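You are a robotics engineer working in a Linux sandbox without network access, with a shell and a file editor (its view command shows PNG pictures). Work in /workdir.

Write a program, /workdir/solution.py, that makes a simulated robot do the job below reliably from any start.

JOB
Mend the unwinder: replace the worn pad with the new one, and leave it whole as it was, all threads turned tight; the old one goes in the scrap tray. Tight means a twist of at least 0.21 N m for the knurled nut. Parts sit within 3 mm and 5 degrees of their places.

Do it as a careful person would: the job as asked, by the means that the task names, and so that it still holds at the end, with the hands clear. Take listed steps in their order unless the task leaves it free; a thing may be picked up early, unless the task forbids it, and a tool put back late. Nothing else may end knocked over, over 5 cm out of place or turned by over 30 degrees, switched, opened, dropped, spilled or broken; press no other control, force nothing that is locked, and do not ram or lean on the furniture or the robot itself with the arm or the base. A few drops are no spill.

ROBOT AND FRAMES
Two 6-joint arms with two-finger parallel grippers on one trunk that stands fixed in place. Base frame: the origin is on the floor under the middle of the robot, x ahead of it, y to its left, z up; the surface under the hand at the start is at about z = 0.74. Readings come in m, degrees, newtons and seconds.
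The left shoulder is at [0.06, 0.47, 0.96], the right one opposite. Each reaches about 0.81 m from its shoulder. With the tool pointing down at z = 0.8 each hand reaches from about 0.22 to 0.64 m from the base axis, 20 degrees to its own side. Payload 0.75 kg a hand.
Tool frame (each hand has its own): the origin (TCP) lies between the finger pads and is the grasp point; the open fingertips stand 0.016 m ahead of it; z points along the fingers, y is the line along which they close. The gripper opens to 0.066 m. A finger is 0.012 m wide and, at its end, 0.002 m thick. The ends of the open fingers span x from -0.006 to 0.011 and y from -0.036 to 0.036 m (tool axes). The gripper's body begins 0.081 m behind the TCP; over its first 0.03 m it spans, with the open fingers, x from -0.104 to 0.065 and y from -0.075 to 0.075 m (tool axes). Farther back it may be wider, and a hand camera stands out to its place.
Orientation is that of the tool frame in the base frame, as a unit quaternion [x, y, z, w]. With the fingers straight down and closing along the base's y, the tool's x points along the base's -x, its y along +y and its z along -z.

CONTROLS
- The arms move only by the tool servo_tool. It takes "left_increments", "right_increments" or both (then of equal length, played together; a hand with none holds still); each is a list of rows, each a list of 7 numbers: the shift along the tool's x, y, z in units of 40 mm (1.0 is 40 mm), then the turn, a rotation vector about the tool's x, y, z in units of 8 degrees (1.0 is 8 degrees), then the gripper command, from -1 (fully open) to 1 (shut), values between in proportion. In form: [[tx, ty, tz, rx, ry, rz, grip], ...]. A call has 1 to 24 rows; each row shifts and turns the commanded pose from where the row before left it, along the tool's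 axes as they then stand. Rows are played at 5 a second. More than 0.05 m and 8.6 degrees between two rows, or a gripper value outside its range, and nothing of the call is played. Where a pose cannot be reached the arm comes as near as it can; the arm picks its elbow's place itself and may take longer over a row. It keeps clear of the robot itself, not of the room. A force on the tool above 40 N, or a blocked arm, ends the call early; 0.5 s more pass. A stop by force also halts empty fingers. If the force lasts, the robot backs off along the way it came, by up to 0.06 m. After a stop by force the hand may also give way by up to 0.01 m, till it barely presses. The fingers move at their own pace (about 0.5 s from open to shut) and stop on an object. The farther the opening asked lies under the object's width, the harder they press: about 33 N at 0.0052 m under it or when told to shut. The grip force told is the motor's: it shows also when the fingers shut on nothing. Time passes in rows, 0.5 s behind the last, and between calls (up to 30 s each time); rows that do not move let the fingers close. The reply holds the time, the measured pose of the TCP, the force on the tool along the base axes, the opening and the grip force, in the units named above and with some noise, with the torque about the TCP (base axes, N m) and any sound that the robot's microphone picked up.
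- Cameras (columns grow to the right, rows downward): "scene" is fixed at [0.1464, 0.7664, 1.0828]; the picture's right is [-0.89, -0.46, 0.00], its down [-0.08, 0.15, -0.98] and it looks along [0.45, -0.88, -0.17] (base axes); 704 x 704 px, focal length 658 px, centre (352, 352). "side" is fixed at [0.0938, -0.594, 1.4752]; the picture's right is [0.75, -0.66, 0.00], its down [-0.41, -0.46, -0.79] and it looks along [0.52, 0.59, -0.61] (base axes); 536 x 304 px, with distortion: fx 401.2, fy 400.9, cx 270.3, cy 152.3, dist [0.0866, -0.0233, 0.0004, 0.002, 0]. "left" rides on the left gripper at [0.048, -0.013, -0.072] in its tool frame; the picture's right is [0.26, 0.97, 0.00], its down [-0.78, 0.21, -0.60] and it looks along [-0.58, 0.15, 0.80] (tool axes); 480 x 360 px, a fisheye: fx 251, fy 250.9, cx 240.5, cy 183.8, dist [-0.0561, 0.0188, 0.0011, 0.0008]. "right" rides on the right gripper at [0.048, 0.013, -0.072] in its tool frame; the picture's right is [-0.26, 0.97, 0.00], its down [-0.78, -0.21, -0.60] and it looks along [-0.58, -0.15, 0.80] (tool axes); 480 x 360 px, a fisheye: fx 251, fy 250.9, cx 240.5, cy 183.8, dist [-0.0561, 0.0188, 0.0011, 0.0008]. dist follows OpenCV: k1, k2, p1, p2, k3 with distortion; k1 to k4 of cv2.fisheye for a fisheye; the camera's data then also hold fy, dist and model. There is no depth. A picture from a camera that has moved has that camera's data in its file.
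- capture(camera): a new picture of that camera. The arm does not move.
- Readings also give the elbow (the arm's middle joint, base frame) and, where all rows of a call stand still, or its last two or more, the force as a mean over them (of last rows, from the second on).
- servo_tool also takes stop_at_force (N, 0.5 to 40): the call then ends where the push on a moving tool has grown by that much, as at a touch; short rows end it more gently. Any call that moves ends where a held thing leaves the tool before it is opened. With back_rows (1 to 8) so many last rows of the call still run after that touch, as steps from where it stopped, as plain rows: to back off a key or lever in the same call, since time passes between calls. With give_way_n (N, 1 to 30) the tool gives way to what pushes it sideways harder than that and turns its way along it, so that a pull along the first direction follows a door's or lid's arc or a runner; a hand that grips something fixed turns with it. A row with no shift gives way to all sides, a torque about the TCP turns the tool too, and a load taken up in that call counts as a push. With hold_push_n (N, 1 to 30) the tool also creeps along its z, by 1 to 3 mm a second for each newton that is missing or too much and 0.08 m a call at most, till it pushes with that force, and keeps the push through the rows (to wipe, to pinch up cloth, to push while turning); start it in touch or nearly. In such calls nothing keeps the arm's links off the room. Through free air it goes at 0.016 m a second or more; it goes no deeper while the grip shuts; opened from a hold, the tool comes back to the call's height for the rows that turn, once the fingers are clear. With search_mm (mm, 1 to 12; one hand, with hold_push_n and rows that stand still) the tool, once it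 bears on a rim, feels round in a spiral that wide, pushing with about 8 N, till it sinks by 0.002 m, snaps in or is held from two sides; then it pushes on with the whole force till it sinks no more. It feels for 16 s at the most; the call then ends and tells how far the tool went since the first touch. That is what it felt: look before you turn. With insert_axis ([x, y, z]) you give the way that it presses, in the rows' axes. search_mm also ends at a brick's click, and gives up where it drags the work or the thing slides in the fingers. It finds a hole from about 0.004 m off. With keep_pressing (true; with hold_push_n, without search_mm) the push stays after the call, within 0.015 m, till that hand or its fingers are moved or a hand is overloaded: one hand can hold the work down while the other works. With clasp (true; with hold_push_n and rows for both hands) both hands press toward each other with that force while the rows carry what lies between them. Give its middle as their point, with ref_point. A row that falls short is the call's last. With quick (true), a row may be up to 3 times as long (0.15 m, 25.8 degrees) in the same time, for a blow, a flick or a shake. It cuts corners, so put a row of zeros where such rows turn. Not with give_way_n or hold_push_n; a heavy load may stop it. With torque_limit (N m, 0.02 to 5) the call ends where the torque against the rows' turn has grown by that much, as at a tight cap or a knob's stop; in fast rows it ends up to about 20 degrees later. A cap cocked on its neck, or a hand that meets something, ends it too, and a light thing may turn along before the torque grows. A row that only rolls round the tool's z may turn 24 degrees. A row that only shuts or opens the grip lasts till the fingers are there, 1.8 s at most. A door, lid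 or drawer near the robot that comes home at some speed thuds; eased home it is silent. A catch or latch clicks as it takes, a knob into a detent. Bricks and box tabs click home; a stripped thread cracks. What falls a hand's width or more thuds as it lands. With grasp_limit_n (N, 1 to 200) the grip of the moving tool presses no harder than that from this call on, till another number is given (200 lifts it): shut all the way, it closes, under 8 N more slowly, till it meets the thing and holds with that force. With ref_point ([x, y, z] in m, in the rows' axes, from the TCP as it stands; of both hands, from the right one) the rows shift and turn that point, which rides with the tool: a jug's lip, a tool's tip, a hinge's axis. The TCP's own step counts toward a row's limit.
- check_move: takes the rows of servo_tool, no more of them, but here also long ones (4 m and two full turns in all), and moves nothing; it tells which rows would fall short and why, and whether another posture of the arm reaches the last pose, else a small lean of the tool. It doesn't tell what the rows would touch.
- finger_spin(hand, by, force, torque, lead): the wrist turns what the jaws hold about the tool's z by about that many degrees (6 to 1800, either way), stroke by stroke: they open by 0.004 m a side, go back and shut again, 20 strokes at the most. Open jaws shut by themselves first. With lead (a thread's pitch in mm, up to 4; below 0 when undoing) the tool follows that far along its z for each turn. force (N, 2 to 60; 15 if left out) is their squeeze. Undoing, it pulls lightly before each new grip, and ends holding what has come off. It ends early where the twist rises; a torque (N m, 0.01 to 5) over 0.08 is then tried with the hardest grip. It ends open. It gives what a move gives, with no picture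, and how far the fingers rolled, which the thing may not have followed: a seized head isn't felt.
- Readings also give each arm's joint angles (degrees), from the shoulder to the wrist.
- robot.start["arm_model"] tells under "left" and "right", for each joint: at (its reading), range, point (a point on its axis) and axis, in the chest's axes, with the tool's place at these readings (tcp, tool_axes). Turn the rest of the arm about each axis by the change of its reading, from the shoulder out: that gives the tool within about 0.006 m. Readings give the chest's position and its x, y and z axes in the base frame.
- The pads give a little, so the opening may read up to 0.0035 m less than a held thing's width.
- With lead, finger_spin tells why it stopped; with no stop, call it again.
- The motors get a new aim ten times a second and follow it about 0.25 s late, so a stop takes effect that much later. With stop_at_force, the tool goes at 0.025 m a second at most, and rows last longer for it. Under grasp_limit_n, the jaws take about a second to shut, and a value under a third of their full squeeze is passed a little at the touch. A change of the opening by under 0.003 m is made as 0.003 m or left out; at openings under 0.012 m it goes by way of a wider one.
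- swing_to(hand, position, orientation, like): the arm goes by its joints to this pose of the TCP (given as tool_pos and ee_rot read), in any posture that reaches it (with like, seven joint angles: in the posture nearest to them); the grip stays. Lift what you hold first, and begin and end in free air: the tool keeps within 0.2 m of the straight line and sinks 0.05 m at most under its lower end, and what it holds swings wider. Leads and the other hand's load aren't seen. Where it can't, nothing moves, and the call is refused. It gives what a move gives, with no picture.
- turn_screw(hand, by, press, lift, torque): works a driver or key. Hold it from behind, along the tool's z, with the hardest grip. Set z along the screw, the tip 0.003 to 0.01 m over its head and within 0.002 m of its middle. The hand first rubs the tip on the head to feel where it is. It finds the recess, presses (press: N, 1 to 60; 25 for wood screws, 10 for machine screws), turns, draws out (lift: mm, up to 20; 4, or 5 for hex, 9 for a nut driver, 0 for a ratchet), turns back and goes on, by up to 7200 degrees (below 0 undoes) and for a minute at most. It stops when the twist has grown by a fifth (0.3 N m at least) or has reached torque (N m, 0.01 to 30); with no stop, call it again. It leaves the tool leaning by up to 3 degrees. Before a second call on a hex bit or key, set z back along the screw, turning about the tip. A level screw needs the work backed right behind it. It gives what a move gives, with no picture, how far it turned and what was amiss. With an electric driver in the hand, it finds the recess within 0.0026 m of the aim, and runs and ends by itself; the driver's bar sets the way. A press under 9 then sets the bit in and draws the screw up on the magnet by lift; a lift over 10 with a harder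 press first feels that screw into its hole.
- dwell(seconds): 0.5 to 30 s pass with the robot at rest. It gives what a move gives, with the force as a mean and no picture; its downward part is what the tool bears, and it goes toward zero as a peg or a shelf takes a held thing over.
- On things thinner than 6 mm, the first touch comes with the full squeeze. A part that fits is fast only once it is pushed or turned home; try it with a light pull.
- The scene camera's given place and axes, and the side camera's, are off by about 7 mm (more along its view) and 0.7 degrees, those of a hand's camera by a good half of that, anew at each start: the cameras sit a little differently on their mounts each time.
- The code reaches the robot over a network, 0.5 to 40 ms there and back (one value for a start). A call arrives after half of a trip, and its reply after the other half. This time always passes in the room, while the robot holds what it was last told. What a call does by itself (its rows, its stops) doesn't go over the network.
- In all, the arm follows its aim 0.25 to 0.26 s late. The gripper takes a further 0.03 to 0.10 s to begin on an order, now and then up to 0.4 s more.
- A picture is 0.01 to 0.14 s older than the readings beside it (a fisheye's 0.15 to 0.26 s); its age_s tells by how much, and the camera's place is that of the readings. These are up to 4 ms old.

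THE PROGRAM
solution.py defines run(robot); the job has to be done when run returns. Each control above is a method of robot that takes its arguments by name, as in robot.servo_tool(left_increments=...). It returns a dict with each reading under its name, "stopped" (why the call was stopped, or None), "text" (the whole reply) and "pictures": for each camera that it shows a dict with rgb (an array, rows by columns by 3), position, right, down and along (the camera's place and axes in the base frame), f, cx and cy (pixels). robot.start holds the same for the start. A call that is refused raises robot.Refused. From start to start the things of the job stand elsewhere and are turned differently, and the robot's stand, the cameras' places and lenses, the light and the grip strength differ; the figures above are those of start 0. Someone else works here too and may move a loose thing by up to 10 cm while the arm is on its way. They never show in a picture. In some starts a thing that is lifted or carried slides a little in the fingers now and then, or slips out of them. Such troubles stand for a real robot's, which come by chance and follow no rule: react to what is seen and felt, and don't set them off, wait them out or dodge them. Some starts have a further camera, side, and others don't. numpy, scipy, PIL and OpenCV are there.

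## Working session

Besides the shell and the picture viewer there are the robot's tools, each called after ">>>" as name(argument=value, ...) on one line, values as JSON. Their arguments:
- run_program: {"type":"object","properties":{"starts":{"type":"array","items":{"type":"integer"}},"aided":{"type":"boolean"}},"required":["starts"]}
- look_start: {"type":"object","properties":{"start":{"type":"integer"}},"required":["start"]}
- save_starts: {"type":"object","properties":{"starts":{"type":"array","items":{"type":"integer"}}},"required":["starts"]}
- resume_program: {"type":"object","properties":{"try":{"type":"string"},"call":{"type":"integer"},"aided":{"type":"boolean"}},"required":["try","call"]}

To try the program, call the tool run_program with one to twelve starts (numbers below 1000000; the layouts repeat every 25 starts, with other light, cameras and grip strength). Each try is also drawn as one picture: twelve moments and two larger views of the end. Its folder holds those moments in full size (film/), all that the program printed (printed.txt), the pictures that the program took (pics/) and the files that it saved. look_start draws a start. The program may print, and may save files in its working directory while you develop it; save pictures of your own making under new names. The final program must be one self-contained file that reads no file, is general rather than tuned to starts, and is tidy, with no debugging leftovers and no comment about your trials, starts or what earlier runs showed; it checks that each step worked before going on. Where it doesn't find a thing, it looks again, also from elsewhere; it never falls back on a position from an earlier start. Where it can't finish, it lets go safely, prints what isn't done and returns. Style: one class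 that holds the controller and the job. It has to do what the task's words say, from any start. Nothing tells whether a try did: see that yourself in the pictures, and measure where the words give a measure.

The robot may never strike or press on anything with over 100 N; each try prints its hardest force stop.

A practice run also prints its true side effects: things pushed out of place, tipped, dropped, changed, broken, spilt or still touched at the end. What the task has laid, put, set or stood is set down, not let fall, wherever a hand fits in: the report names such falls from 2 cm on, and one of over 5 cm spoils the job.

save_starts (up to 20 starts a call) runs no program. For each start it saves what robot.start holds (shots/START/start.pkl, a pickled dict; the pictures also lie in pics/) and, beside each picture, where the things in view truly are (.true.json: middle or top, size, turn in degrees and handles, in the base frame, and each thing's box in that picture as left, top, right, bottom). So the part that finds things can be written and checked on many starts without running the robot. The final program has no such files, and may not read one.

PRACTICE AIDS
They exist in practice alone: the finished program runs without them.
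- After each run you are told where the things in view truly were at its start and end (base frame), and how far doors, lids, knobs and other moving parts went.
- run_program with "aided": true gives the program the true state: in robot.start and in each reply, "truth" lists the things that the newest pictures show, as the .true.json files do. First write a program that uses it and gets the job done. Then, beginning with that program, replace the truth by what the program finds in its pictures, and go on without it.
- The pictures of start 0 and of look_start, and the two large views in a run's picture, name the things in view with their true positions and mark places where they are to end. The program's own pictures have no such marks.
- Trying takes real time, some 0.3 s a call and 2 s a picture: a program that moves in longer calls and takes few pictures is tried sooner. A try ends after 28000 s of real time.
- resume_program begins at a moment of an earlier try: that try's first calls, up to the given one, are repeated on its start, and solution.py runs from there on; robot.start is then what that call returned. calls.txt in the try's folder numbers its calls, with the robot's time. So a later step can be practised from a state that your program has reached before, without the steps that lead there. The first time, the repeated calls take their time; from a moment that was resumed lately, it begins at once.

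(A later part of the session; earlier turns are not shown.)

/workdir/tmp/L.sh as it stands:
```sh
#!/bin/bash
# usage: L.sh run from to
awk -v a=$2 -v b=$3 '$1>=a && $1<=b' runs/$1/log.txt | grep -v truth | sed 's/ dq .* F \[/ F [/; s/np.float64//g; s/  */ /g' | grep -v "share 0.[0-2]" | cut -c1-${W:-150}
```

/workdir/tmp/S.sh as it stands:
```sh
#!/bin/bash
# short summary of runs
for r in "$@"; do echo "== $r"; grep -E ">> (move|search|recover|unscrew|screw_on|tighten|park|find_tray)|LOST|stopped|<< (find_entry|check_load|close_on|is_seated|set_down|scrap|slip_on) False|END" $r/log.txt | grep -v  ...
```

>>> run_program(starts=[9,22,8,11,12,13,14,15,16,17,20,21])

```text
start 9: the program ran to its end; ended at 823 s after 717 calls; force stops 1, the hardest at 47 N; side effects: none; picture: runs/021_start9/film.png
truly, at the start (base frame, m): new pad middle [0.247, 0.099, 0.745], turned -41.0 degrees; reel plate middle [0.479, 0.095, 0.794], turned -75.0 degrees; bonding tape reel middle [0.479, 0.095, 0.797], turned -75.0 degrees; reel cheek middle [0.479, 0.095, 0.816], turned -75.0 degrees; knurled nut middle [0.479, 0.095, 0.832], turned -75.0 degrees; scrap tray top [0.587, -0.239, 0.743], turned -75.0 degrees; scrap tray middle [0.587, -0.239, 0.751], turned -75.0 degrees; leaflet middle [0.749, 0.157, 0.873], turned -72.0 degrees
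truly, at the end (base frame, m): new pad middle [0.48, 0.095, 0.777], turned -28.0 degrees; reel plate middle [0.479, 0.094, 0.794], turned -77.0 degrees; bonding tape reel middle [0.479, 0.093, 0.797], turned -76.0 degrees; reel cheek middle [0.479, 0.094, 0.816], turned -79.0 degrees; knurled nut middle [0.479, 0.095, 0.832], turned -1.0 degrees; worn pad middle [0.586, -0.238, 0.748], turned -145.0 degrees; scrap tray top [0.587, -0.239, 0.743], turned -75.0 degrees; scrap tray middle [0.587, -0.239, 0.751], turned -75.0 degrees
The unwinder is mended.

start 22: the program ran to its end; ended at 1114 s after 969 calls; force stops 0; side effects: none; picture: runs/021_start22/film.png
truly, at the start (base frame, m): new pad middle [0.287, 0.262, 0.745], turned 73.0 degrees; reel plate middle [0.368, 0.343, 0.794], turned -53.0 degrees; bonding tape reel middle [0.368, 0.343, 0.797], turned -53.0 degrees; reel cheek middle [0.368, 0.343, 0.816], turned -53.0 degrees; knurled nut middle [0.368, 0.343, 0.832], turned -53.0 degrees; worn pad middle [0.368, 0.343, 0.777], turned -53.0 degrees; scrap tray top [0.594, 0.074, 0.743], turned -53.0 degrees; leaflet middle [0.492, 0.5, 0.873], turned -63.0 degrees; scrap tray middle [0.594, 0.074, 0.751], turned -53.0 degrees
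truly, at the end (base frame, m): new pad middle [0.369, 0.343, 0.777], turned 82.0 degrees; reel plate middle [0.368, 0.342, 0.794], turned -53.0 degrees; bonding tape reel middle [0.369, 0.342, 0.797], turned -54.0 degrees; reel cheek middle [0.369, 0.343, 0.816], turned -57.0 degrees; knurled nut middle [0.368, 0.343, 0.832], turned -24.0 degrees; worn pad middle [0.586, 0.08, 0.748], turned -66.0 degrees; scrap tray top [0.594, 0.075, 0.743], turned -53.0 degrees; leaflet middle [0.492, 0.5, 0.873], turned -63.0 degrees
The unwinder is mended.

start 8: the program ran to its end; ended at 786 s after 656 calls; force stops 0; side effects: none; picture: runs/021_start8/film.png
truly, at the start (base frame, m): new pad middle [0.39, 0.127, 0.745], turned 53.0 degrees; reel plate middle [0.483, 0.104, 0.794], turned -82.0 degrees; bonding tape reel middle [0.483, 0.104, 0.797], turned -82.0 degrees; reel cheek middle [0.483, 0.104, 0.816], turned -82.0 degrees; knurled nut middle [0.483, 0.104, 0.832], turned -82.0 degrees; scrap tray top [0.551, -0.24, 0.743], turned -82.0 degrees; scrap tray middle [0.551, -0.24, 0.751], turned -82.0 degrees
truly, at the end (base frame, m): new pad middle [0.484, 0.104, 0.777], turned 77.0 degrees; reel plate middle [0.484, 0.104, 0.794], turned -85.0 degrees; bonding tape reel middle [0.485, 0.104, 0.797], turned -87.0 degrees; reel cheek middle [0.484, 0.103, 0.816], turned -86.0 degrees; knurled nut middle [0.483, 0.104, 0.832], turned 77.0 degrees; worn pad middle [0.558, -0.238, 0.748], turned -153.0 degrees; scrap tray top [0.553, -0.241, 0.743], turned -82.0 degrees; scrap tray middle [0.553, -0.241, 0.751], turned -82.0 degrees
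The unwinder is mended.

start 11: the program ran to its end; ended at 774 s after 662 calls; force stops 0; side effects: none; picture: runs/021_start11/film.png
truly, at the start (base frame, m): new pad middle [0.402, 0.332, 0.745], turned -151.0 degrees; reel plate middle [0.471, 0.084, 0.794], turned -79.0 degrees; bonding tape reel middle [0.471, 0.084, 0.797], turned -79.0 degrees; reel cheek middle [0.471, 0.084, 0.816], turned -79.0 degrees; knurled nut middle [0.471, 0.084, 0.832], turned -79.0 degrees; worn pad middle [0.471, 0.084, 0.777], turned -79.0 degrees; scrap tray top [0.555, -0.256, 0.743], turned -79.0 degrees; scrap tray middle [0.555, -0.256, 0.751], turned -79.0 degrees
truly, at the end (base frame, m): new pad middle [0.471, 0.084, 0.777], turned -178.0 degrees; reel plate middle [0.471, 0.085, 0.794], turned -80.0 degrees; bonding tape reel middle [0.471, 0.085, 0.797], turned -81.0 degrees; reel cheek middle [0.471, 0.085, 0.816], turned -86.0 degrees; knurled nut middle [0.471, 0.084, 0.832], turned -1.0 degrees; worn pad middle [0.559, -0.26, 0.748], turned -142.0 degrees; scrap tray top [0.559, -0.261, 0.743], turned -79.0 degrees; scrap tray middle [0.559, -0.261, 0.751], turned -79.0 degrees
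The unwinder is mended.

start 12: the program ran to its end; ended at 791 s after 687 calls; force stops 0; side effects: none; picture: runs/021_start12/film.png
truly, at the start (base frame, m): new pad middle [0.426, 0.245, 0.745], turned -38.0 degrees; reel plate middle [0.497, 0.104, 0.794], turned -85.0 degrees; bonding tape reel middle [0.497, 0.104, 0.797], turned -85.0 degrees; reel cheek middle [0.497, 0.104, 0.816], turned -85.0 degrees; knurled nut middle [0.497, 0.104, 0.832], turned -85.0 degrees; scrap tray top [0.547, -0.243, 0.743], turned -85.0 degrees; scrap tray middle [0.547, -0.243, 0.751], turned -85.0 degrees
truly, at the end (base frame, m): new pad middle [0.497, 0.103, 0.777], turned -52.0 degrees; reel plate middle [0.497, 0.104, 0.794], turned -81.0 degrees; bonding tape reel middle [0.498, 0.103, 0.797], turned -86.0 degrees; reel cheek middle [0.497, 0.104, 0.816], turned -86.0 degrees; knurled nut middle [0.497, 0.104, 0.832], turned 137.0 degrees; worn pad middle [0.554, -0.242, 0.748], turned -152.0 degrees; scrap tray top [0.547, -0.243, 0.743], turned -85.0 degrees; scrap tray middle [0.547, -0.243, 0.751], turned -85.0 degrees
The unwinder is mended.

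start 13: the program ran to its end; ended at 834 s after 713 calls; force stops 0; side effects: none; picture: runs/021_start13/film.png
truly, at the start (base frame, m): new pad middle [0.507, 0.181, 0.745], turned 72.0 degrees; reel plate middle [0.509, 0.089, 0.794], turned -75.0 degrees; bonding tape reel middle [0.509, 0.089, 0.797], turned -75.0 degrees; reel cheek middle [0.509, 0.089, 0.816], turned -75.0 degrees; knurled nut middle [0.509, 0.089, 0.832], turned -75.0 degrees; scrap tray top [0.617, -0.244, 0.743], turned -75.0 degrees; scrap tray middle [0.617, -0.244, 0.751], turned -75.0 degrees
truly, at the end (base frame, m): new pad middle [0.509, 0.089, 0.777], turned 94.0 degrees; reel plate middle [0.509, 0.089, 0.794], turned -77.0 degrees; bonding tape reel middle [0.509, 0.089, 0.797], turned -82.0 degrees; reel cheek middle [0.509, 0.089, 0.816], turned -81.0 degrees; knurled nut middle [0.509, 0.089, 0.832], turned 60.0 degrees; worn pad middle [0.62, -0.243, 0.748], turned -133.0 degrees; scrap tray top [0.618, -0.246, 0.743], turned -75.0 degrees; scrap tray middle [0.618, -0.246, 0.751], turned -75.0 degrees
The unwinder is mended.

start 14: the program ran to its end; ended at 775 s after 641 calls; force stops 0; side effects: none; picture: runs/021_start14/film.png
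truly, at the start (base frame, m): new pad middle [0.397, 0.252, 0.745], turned 80.0 degrees; reel plate middle [0.506, 0.163, 0.794], turned -77.0 degrees; bonding tape reel middle [0.506, 0.163, 0.797], turned -77.0 degrees; reel cheek middle [0.506, 0.163, 0.816], turned -77.0 degrees; knurled nut middle [0.506, 0.163, 0.832], turned -77.0 degrees; scrap tray top [0.601, -0.175, 0.743], turned -77.0 degrees; scrap tray middle [0.601, -0.175, 0.751], turned -77.0 degrees
truly, at the end (base frame, m): new pad middle [0.506, 0.163, 0.777], turned 78.0 degrees; reel plate middle [0.506, 0.163, 0.794], turned -78.0 degrees; bonding tape reel middle [0.507, 0.163, 0.797], turned -77.0 degrees; reel cheek middle [0.506, 0.163, 0.816], turned -72.0 degrees; knurled nut middle [0.506, 0.163, 0.832], turned 7.0 degrees; worn pad middle [0.593, -0.178, 0.748], turned -149.0 degrees; scrap tray top [0.601, -0.175, 0.743], turned -77.0 degrees; scrap tray middle [0.601, -0.175, 0.751], turned -77.0 degrees
The unwinder is mended.

start 15: the program ran to its end; ended at 788 s after 684 calls; force stops 0; side effects: none; picture: runs/021_start15/film.png
truly, at the start (base frame, m): new pad middle [0.539, 0.246, 0.745], turned -61.0 degrees; reel plate middle [0.529, 0.127, 0.794], turned -86.0 degrees; bonding tape reel middle [0.529, 0.127, 0.797], turned -86.0 degrees; reel cheek middle [0.529, 0.127, 0.816], turned -86.0 degrees; knurled nut middle [0.529, 0.127, 0.832], turned -86.0 degrees; scrap tray top [0.575, -0.221, 0.743], turned -86.0 degrees; scrap tray middle [0.575, -0.221, 0.751], turned -86.0 degrees
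truly, at the end (base frame, m): new pad middle [0.53, 0.127, 0.777], turned -73.0 degrees; reel plate middle [0.53, 0.127, 0.794], turned -84.0 degrees; bonding tape reel middle [0.531, 0.127, 0.797], turned -86.0 degrees; reel cheek middle [0.53, 0.127, 0.816], turned -87.0 degrees; knurled nut middle [0.529, 0.127, 0.832], turned 134.0 degrees; worn pad middle [0.584, -0.218, 0.748], turned -136.0 degrees; scrap tray top [0.578, -0.218, 0.743], turned -86.0 degrees; scrap tray middle [0.578, -0.218, 0.751], turned -86.0 degrees
The unwinder is mended.

start 16: the program ran to its end; ended at 840 s after 725 calls; force stops 0; side effects: none; picture: runs/021_start16/film.png
truly, at the start (base frame, m): new pad middle [0.422, 0.26, 0.745], turned -71.0 degrees; reel plate middle [0.506, 0.171, 0.794], turned -82.0 degrees; bonding tape reel middle [0.506, 0.171, 0.797], turned -82.0 degrees; reel cheek middle [0.506, 0.171, 0.816], turned -82.0 degrees; knurled nut middle [0.506, 0.171, 0.832], turned -82.0 degrees; worn pad middle [0.506, 0.171, 0.777], turned -82.0 degrees; scrap tray top [0.571, -0.173, 0.743], turned -82.0 degrees; scrap tray middle [0.571, -0.173, 0.751], turned -82.0 degrees
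truly, at the end (base frame, m): new pad middle [0.506, 0.171, 0.777], turned -79.0 degrees; reel plate middle [0.506, 0.171, 0.794], turned -81.0 degrees; bonding tape reel middle [0.507, 0.17, 0.797], turned -81.0 degrees; reel cheek middle [0.506, 0.171, 0.816], turned -84.0 degrees; knurled nut middle [0.506, 0.171, 0.832], turned 22.0 degrees; worn pad middle [0.581, -0.17, 0.748], turned -140.0 degrees; scrap tray top [0.573, -0.172, 0.743], turned -82.0 degrees; scrap tray middle [0.573, -0.172, 0.751], turned -82.0 degrees
The unwinder is mended.

start 17: the program ran to its end; ended at 846 s after 691 calls; force stops 0; side effects: none; picture: runs/021_start17/film.png
truly, at the start (base frame, m): new pad middle [0.463, 0.209, 0.745], turned -83.0 degrees; reel plate middle [0.49, 0.087, 0.794], turned -85.0 degrees; bonding tape reel middle [0.49, 0.087, 0.797], turned -85.0 degrees; reel cheek middle [0.49, 0.087, 0.816], turned -85.0 degrees; knurled nut middle [0.49, 0.087, 0.832], turned -85.0 degrees; scrap tray top [0.543, -0.259, 0.743], turned -85.0 degrees; scrap tray middle [0.543, -0.259, 0.751], turned -85.0 degrees
truly, at the end (base frame, m): new pad middle [0.49, 0.087, 0.777], turned -64.0 degrees; reel plate middle [0.49, 0.087, 0.794], turned -108.0 degrees; bonding tape reel middle [0.49, 0.087, 0.797], turned -88.0 degrees; reel cheek middle [0.49, 0.087, 0.816], turned -89.0 degrees; knurled nut middle [0.49, 0.087, 0.832], turned 12.0 degrees; worn pad middle [0.531, -0.26, 0.748], turned -134.0 degrees; scrap tray top [0.543, -0.259, 0.743], turned -85.0 degrees; scrap tray middle [0.543, -0.259, 0.751], turned -85.0 degrees
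The unwinder is mended.

start 20: the program ran to its end; ended at 217 s after 169 calls; force stops 0; side effects: reel nut on the floor; picture: runs/021_start20/film.png
truly, at the start (base frame, m): new pad middle [0.598, 0.176, 0.745], turned -167.0 degrees; reel plate middle [0.489, 0.147, 0.794], turned -80.0 degrees; bonding tape reel middle [0.489, 0.147, 0.797], turned -80.0 degrees; reel cheek middle [0.489, 0.147, 0.816], turned -80.0 degrees; knurled nut middle [0.489, 0.147, 0.832], turned -80.0 degrees; worn pad middle [0.489, 0.147, 0.777], turned -80.0 degrees; scrap tray top [0.571, -0.194, 0.743], turned -80.0 degrees; scrap tray middle [0.571, -0.194, 0.751], turned -80.0 degrees
truly, at the end (base frame, m): new pad middle [0.598, 0.176, 0.745], turned -167.0 degrees; reel plate middle [0.489, 0.146, 0.794], turned -80.0 degrees; bonding tape reel middle [0.489, 0.147, 0.797], turned -80.0 degrees; reel cheek middle [0.489, 0.146, 0.816], turned -80.0 degrees; knurled nut middle [0.243, 0.972, 0.015], turned -56.0 degrees; worn pad middle [0.489, 0.146, 0.777], turned -80.0 degrees; scrap tray top [0.571, -0.194, 0.743], turned -80.0 degrees; scrap tray middle [0.571, -0.194, 0.751], turned -80.0 degrees
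Stopped: the nut was not found. Not done: take off the nut, take off the cheek, take off the reel, take off the plate, scrap the worn pad, fit the new pad, fit the plate, fit the reel, fit the cheek, fit the nut, screw the nut on, tighten the nut.

start 21: the program ran to its end; ended at 767 s after 642 calls; force stops 0; side effects: none; picture: runs/021_start21/film.png
truly, at the start (base frame, m): new pad middle [0.531, 0.321, 0.745], turned -142.0 degrees; reel plate middle [0.538, 0.203, 0.794], turned -83.0 degrees; bonding tape reel middle [0.538, 0.203, 0.797], turned -83.0 degrees; reel cheek middle [0.538, 0.203, 0.816], turned -83.0 degrees; knurled nut middle [0.538, 0.203, 0.832], turned -83.0 degrees; scrap tray top [0.602, -0.142, 0.743], turned -83.0 degrees; scrap tray middle [0.602, -0.142, 0.751], turned -83.0 degrees
truly, at the end (base frame, m): new pad middle [0.539, 0.203, 0.777], turned -161.0 degrees; reel plate middle [0.539, 0.203, 0.794], turned -82.0 degrees; bonding tape reel middle [0.539, 0.202, 0.797], turned -83.0 degrees; reel cheek middle [0.539, 0.203, 0.816], turned -83.0 degrees; knurled nut middle [0.538, 0.203, 0.832], turned 72.0 degrees; worn pad middle [0.597, -0.141, 0.748], turned -141.0 degrees; scrap tray top [0.603, -0.141, 0.743], turned -83.0 degrees
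The unwinder is mended.
```

```bash
cd /workdir; tmp/S.sh runs/021_*; W=200 tmp/L.sh 021_start20 120 150
```

```text
== runs/021_start11
33 search new pad;33 find_tray [466.92 83.27 739.16];33 unscrew
259 move worn pad;271 park;310 find_tray [ 549.93 -264.26 740.38]
325 move new pad
378 move plate
424 move reel
467 move cheek
506 move nut;541 screw_on;621 tighten;656 END;

== runs/021_start12
33 search new pad;33 find_tray [495.72 106.38 739.35];33 unscrew
238 move worn pad;249 park;288 find_tray [ 546.19 -244.22 739.18]
302 move new pad
351 move plate
403 move reel;435 find_entry False
463 move cheek
513 move nut;551 screw_on;651 tighten;680 END;

== runs/021_start13
33 search new pad;33 find_tray [507.69 97.57 738.86];33 unscrew
270 move worn pad;281 park;321 find_tray [ 623.11 -246.17 736.08]
335 move new pad
390 move plate
438 move reel;461 LOST stopped in row 8 (left hand): the held thing the to;461 recover reel;466 search reel
507 move cheek
559 move nut;596 screw_on;684 tighten;706 END;

== runs/021_start14
33 search new pad;33 find_tray [499.18 170.13 738.94];33 unscrew
249 move worn pad;261 park;299 find_tray [ 599.36 -170.06 740.25]
313 move new pad
361 move plate
408 move reel
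445 move cheek
486 move nut;521 screw_on;613 tighten;635 END;

== runs/021_start15
33 search new pad;33 find_tray [522.97 130.89 738.9 ];33 unscrew
253 move worn pad;265 park;304 find_tray [ 570.42 -222.23 740.18]
319 move new pad
369 move plate
416 move reel
464 move cheek
504 move nut;539 screw_on;640 tighten;678 END;

== runs/021_start16
33 search new pad;33 find_tray [504.93 180.6 739.27];33 unscrew
274 move worn pad;288 park;326 find_tray [ 581.92 -175.78 736.69]
352 move new pad
401 move plate
456 move reel
492 move cheek
534 move nut;556 check_load False;557 park;573 slip_on False;609 screw_on;691 tighten;718 END;

== runs/021_start17
33 search new pad;33 find_tray [489.54 81.41 739.79];33 unscrew
223 move plate;239 park;243 check_load False
260 move worn pad;278 park;308 search worn pad;336 find_tray [ 537.99 -278.87 736.73]
351 move new pad
399 move plate
450 move reel
488 move cheek
536 move nut;572 screw_on;650 tighten;683 END;

== runs/021_start20
33 search new pad;33 find_tray [488.91 143.53 739.69];33 unscrew
103 move nut;117 LOST stopped in row 5 (left hand): the held thing the to;117 recover nut;119 servo_tool {} stopped None | clock: 165.0 / joints allow;120 dwell {'seconds': 0.5} stopped None | clock: 166.0 / hea;121 is_seated False;123 search nut;169 END;

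== runs/021_start21
33 search new pad;33 find_tray [536.94 210.22 739.45];33 unscrew
247 move worn pad;262 park;295 search worn pad;321 find_tray [ 606.89 -144.38 736.45]
336 move new pad
380 move plate
427 move reel
464 move cheek
504 move nut;536 screw_on;612 tighten;634 END;

== runs/021_start22
33 search new pad;33 find_tray [372.69 342.52 740.43];33 unscrew
148 move nut;166 unscrew 0.09125;179 servo_tool {} stopped stopped in row 7 (left hand): the ;184 servo_tool {} stopped stopped in row 8 (left hand): the ;207 unscrew 0.09125;254 unscrew 0.09125;267 servo_tool {} stopped stopped in row 7 (left hand): the ;272 servo_tool {} stopped stopped in row 7 (left hand): the ;301 unscrew 0.09125;342 park
460 move worn pad;490 find_tray [599.71 70.32 741.07];504 search worn pad
511 move new pad
568 move plate
628 move reel
671 move cheek
724 move nut;746 check_load False;747 park;766 slip_on False;791 check_load False;792 park;811 slip_on False;847 screw_on;925 tighten;962 END;

== runs/021_start8
33 search new pad;33 find_tray [485.83 107.01 739.8 ];33 unscrew
238 move worn pad;251 park;299 find_tray [ 555.93 -240.97 740.06]
313 move new pad;327 search new pad
379 move plate
423 move reel
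462 move cheek
504 move nut;539 screw_on;618 tighten;648 END;

== runs/021_start9
33 search new pad;33 find_tray [474.26 98.51 739.71];33 unscrew
235 move plate;250 close_on False;269 park
285 move worn pad;301 park;337 servo_tool {} stopped stopped in row 1 (right hand): the;351 find_tray [ 585.95 -241.38 740.7 ]
365 move new pad
428 move plate
477 move reel
518 move cheek
562 move nut;598 screw_on;681 tighten;703 END;

120 dwell {'seconds': 0.5} stopped None | clock: 166.0 / heard: thud
121 << height_on_spindle None
121 << is_seated False
123 >> search nut t=167
123 fit v123_0.jpg fit_part n 35 share 0.36 p [576.77 175.87 741.23] moved [0.68 2.75 1.23] [ 0. -0.01 0. ]
123 fit v123_0.jpg fit_part n 48 share 0.50 p [583.81 176.61 739.33] moved [-0.68 -0.11 -0.67] [0.01 0.04 0. ]
124 glide l [456.55 168.43 930. ] err [ 1.2 -1.79 -0.48] [-0.16 0.03 -0.11] F [-9.2, 6.3, -2.1]
126 fit v126_0.jpg fit_part n 41 share 0.43 p [588.36 168.13 739.6 ] moved [ 3.87 -0.19 -0.4 ] [ 0.05 0.08 -0. ]
127 glide l [506.14 148.35 930. ] err [-0.65 0.39 -0.73] [0.22 0.39 0.09] F [-14.2, 9.7, -2.2]
129 fit v129_0.jpg fit_part n 46 share 0.48 p [577.76 175.39 740.22] moved [2.87 2.27 0.22] [ 0. -0.03 -0. ]
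130 glide l [479.65 281.57 930. ] err [ 1.22 -0.58 1.69] [-0.42 -0.63 -0.42] F [12.8, -5.7, -0.1]
133 glide l [373.16 301.72 930. ] err [-0.21 -0.31 4.53] [-0.23 -0.69 0.25] F [7.6, -4.6, -0.5]
135 fit v135_0.jpg fit_part n 56 share 0.58 p [573.11 183.75 739.76] moved [ 1.82 8.23 -0.24] [-0.08 -0.11 0. ]
135 fit v135_0.jpg fit_part n 60 share 0.62 p [580.33 177.41 740.59] moved [-0.56 0.7 0.59] [-0.11 0.02 0. ]
135 fit v135_0.jpg fit_part n 58 share 0.60 p [583.41 170.18 741.85] moved [ 2.52 -0.53 1.85] [ 0.01 -0.15 0. ]
135 fit v135_0.jpg fit_part n 51 share 0.53 p [590.35 195.49 740. ] moved [ 1.06 -1.63 0. ] [-0.04 0.03 0. ]
136 glide l [302.96 175.09 930. ] err [-0.71 3.18 -5.22] [ 0.7 0.63 -0.05] F [-5.9, 5.4, -1.7]
139 glide l [384.39 37.65 930. ] err [ 1.08 -1.47 -0.88] [0.19 0.21 0.09] F [-9.7, 12.4, -2.9]
142 glide l [466.1 99.08 930. ] err [0.8 0.69 0.29] [-0.02 0.23 -0.01] F [-12.6, 10.6, -2.1]
144 fit v144_0.jpg fit_part n 43 share 0.45 p [588.73 166.88 740.82] moved [1.84 0.96 0.82] [-0.02 -0.09 0. ]
144 fit v144_0.jpg fit_part n 29 share 0.30 p [802.35 412.72 739.14] moved [ 0.66 -1.59 -0.86] [-0.03 0.08 0. ]
145 glide l [ 300. 370. 1000.] err [-3.74 -0.07 1.84] [-0.79 -1.24 0.03] F [7.5, -3.1, 2.0]
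146 glide r [374.63 -18.88 930. ] err [ 3.08 1.05 -8.97] [-0.88 0.93 0.11] F [-9.5, -14.3, -2.1]
148 fit v148_0.jpg fit_part n 36 share 0.38 p [592.37 145.89 739.38] moved [ 0.68 -2.02 -0.62] [ 0.05 -0.04 -0. ]
149 glide r [415.96 -50.73 930. ] err [ 1.03 0.13 -1.79] [ 0.06 -0.29 -0.37] F [9.4, 11.8, -1.5]
```

View /workdir/runs/021_start20/film.png

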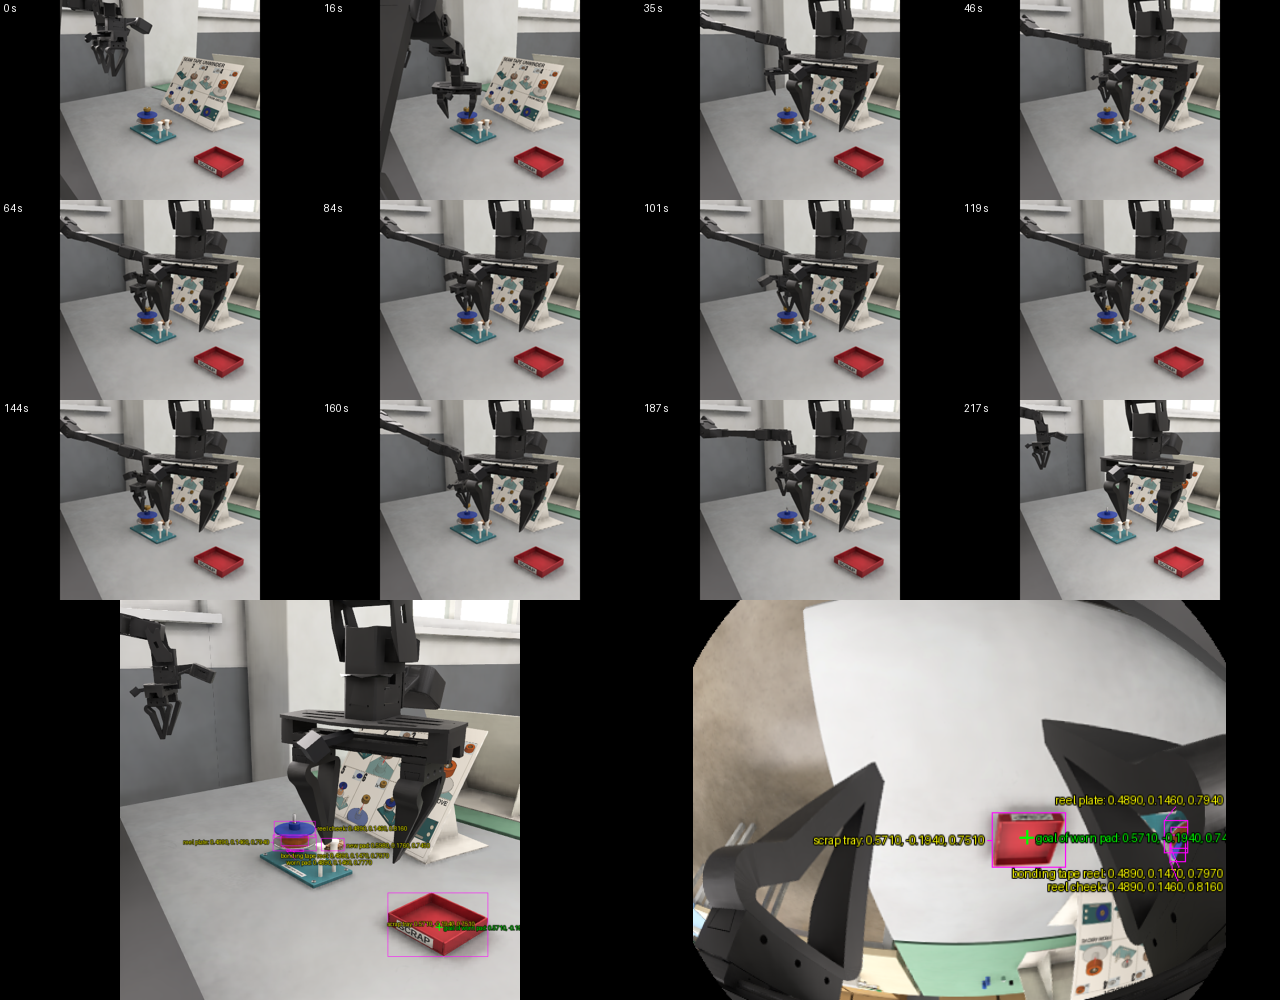

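```bash
cd /workdir; W=220 tmp/L.sh 021_start20 86 120; echo; W=220 tmp/L.sh 021_start13 456 470
```

```text
86 >> height_on_spindle nut 0.09090717954084099 t=123
88 fit v088_0.jpg fit_part n 89 share 0.93 p [491.38 143.91 835.46] moved [2.99 0.13 4.24] [-0.09 0.3 0. ]
88 << height_on_spindle 0.0908731833780051
89 settle True calls 1 err [ 0.73 0.43 -1.52] [-0.02 -0.25 0.15]
90 jaws left p [488.15 143.73 847.66] z [ 0.33 0.05 -57.29] q [ 37.23 44.06 63.07 -0.94 73.3 -149.31] F [3.0, -3.1, 0.2] T [0.06, 0.27, 0.02] op 0.0281 33.0
90 << grip_nut 0.0908731833780051
91 >> grip_nut 0.09191485004467176 -2.6179938779914944 t=129
92 jaws left p [488.89 144.09 848.29] z [ 0.48 0.07 -57.29] q [ 37.18 44.02 63.02 -1.01 73.28 150.24] F [3.5, -2.1, 0.7] T [0.05, 0.2, 0.0] op 0.0442 0.0
93 >> height_on_spindle nut 0.09191485004467176 t=134
95 fit v095_0.jpg fit_part n 88 share 0.92 p [491.29 143.75 836.35] moved [ 2.9 -0.03 4.12] [0.04 0.27 0. ]
95 << height_on_spindle 0.09189118483252534
98 settle True calls 3 err [ 0.64 0.01 -0.72] [ 0.13 -0.45 0.42]
99 jaws left p [487.85 143.89 848.96] z [ 0.36 0.1 -57.29] q [ 37.26 43.9 63.11 -1. 73.42 -148.91] F [11.0, -8.5, -0.1] T [0.17, 0.09, -0.07] op 0.0283 32.6
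99 << grip_nut 0.09189118483252534
101 jaws left p [488.41 144.63 849.17] z [ 0.38 0.16 -57.29] q [ 37.17 43.9 63.06 -1.01 73.49 151.09] F [3.9, -2.9, 1.7] T [0.05, 0.19, 0.04] op 0.0562 0.0
102 glide l [488.41 144.63 884.17] err [-1.02 0.64 -0.15] [ 0.16 0.21 -0.02] F [0.3, -0.9, -5.3]
103 << unscrew None
103 CHECKPOINT unscrew ()
103 >> move nut left g t=148
103 >> pull_off nut t=148
104 jaws left p [488.48 144.1 887.92] z [ 0.43 -0. -57.29] q [37.18 41.61 59.68 -0.92 79.12 0.21] F [9.7, -5.6, -2.1] T [0.19, 0.09, 0.01] op 0.0562 0.1
105 glide l [489.35 143.06 888. ] err [-0.41 -0.74 -2.29] [-0. 0.29 -0.19] F [11.1, -9.1, -1.8]
106 glide l [489.35 143.06 877.34] err [0.37 1.56 0.26] [ 0.1 -0.25 -0.15] F [0.6, 0.4, 3.8]
106 settle True calls 1 err [0.37 1.56 0.26] [ 0.1 -0.25 -0.15]
108 fit v108_0.jpg sight_spindle n 69 share 0.95 p [488.49 144.19 740.61] moved [-0.42 0.66 0.92] [-0.12 -0.08 0.02]
108 >> close_on left nut [488.49 144.19 833.11] -0.650811097631655 0.20943951023931956 t=152
109 glide l [489.45 143.46 870.63] err [-0.58 -0.62 0.25] [-0.05 0.12 -0.04] F [1.6, -1.7, 3.8]
109 settle True calls 1 err [-0.58 -0.62 0.25] [-0.05 0.12 -0.04]
110 press p [489.28 142.36 864.98] moved [ 0.41 -0.48 -5.9 ] lag [ 0.21 -0.68 -0.15] F [0.5, -0.4, 2.8]
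111 press p [489.58 142.7 859.94] moved [ 0.3 0.34 -5.04] lag [ 0.32 -0.55 0.56] F [0.2, 0.2, 4.0]
112 press p [490.09 143.35 854.54] moved [ 0.51 0.65 -5.4 ] lag [ 0.64 -0.11 0.91] F [1.1, -1.4, 3.9]
112 feel True to [489.45 143.46 853.63] short [ 0.64 -0.11 0.91]
113 settle True calls 1 err [ 0.47 -0.02 0.61] [ 0.05 -0.03 -0.27]
114 jaws left p [489.73 143.28 853.13] z [ 9.38 -7.28 -56.05] q [37.03 36.01 77.74 -0.48 55.03 0.08] F [-4.2, 3.2, 1.8] T [-0.24, -0.13, 0.01] op 0.0283 33.0
114 << close_on True
115 press p [489.49 143.57 856.14] moved [-0.24 0.29 3. ] lag [-0.24 0.29 -3. ] F [3.7, -2.9, -7.7]
116 press p [489.01 143.36 862.66] moved [-0.48 -0.21 6.52] lag [-0.73 0.08 -2.47] F [4.7, -3.7, -8.7]
116 feel True to [489.73 143.28 865.13] short [-0.73 0.08 -2.47]
117 LOST stopped in row 5 (left hand): the held thing left the tool; the commanded pose is now the measured one | clock: 161.9 / left_tool_pos: [0.4892, 0.1481, 0.8854] / left_ee_rot: [0.312, 0.945, -0.026, 0.094] / left
117 >> recover nut t=162
118 jaws left p [488.92 144. 887.74] z [ 9.68 -7.14 -56.02] q [37.14 33.14 75.82 -0.87 59.7 1.01] F [3.7, -2.1, 0.8] T [0.03, 0.17, 0.03] op 0.0556 0.1
119 servo_tool {} stopped None | clock: 165.0 / left joints allow a turn about the tool's z of: [170.0, -170.0] / heard: thud, thud
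119 glide l [488.92 144. 922.74] err [-1.55 1.41 1.59] [-0.18 -0.13 0.06] F [0.7, -1.5, -5.8]
119 >> is_seated nut t=165
119 >> height_on_spindle nut 0.09250000000000003 t=165
120 dwell {'seconds': 0.5} stopped None | clock: 166.0 / heard: thud

459 settle True calls 6 err [ 0.61 -0.7 1.09] [-0.57 -0.45 -0.52]
460 jaws left p [292.27 128.55 764.49] z [ 6.92 -10.6 -55.88] q [ 56.23 27.74 114.79 1.92 22.88 -1. ] F [2.8, -5.1, 0.4] T [0.14, 0.04, -0.02] op 0.055 19.5
460 << close_on True
461 LOST stopped in row 8 (left hand): the held thing left the tool; the commanded pose is now the measured one | clock: 549.8 / left_tool_pos: [0.2938, 0.1165, 0.8264] / left_ee_rot: [0.461, 0.878, -0.067, 0.109] / left
461 >> recover reel t=550
462 jaws left p [292.73 129.7 824.14] z [ 7.1 -10.61 -55.86] q [ 56.15 18.97 114. 1.52 32.41 -0.59] F [0.2, 0.4, 0.0] T [-0.11, -0.12, 0.0] op 0.0658 0.1
463 glide l [292.73 129.7 859.14] err [-0.16 0.78 3.14] [-0.21 -0.24 0.2 ] F [0.6, -0.6, -5.6]
464 glide l [292.57 130.48 888. ] err [0.31 0.21 0.31] [-0.03 -0.12 -0.05] F [0.2, -0.7, -6.0]
466 >> search reel t=555
466 fit v466_0.jpg fit_part n 92 share 0.96 p [294.74 130.58 741.15] moved [-0.01 0.19 1.15] [-0.1 0.08 0. ]
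467 glide l [270.19 162.61 930. ] err [-0.36 0.9 0.18] [-0.37 0.03 0.04] F [0.7, -0.4, -5.2]
469 fit v469_0.jpg fit_part n 93 share 0.97 p [295.52 130.82 740.58] moved [ 0.77 -0.77 0.58] [-0.04 -0.02 0. ]
469 << search None
469 << recover None
469 >> pick_up left reel t=558
469 >> plan_grasp left reel [295.52 130.82 740. ] t=558
469 << plan_grasp ((-0.9641260119320506), 0.20943951023931956)
470 jaws left p [269.73 163.61 930.29] z [ -0.06 -0.34 -57.29] q [ 56.07 7.7 105.33 1.55 65.09 -0.02] F [1.0, -0.7, -5.1] T [-0.19, -0.06, 0.02] op 0.0658 0.1
```

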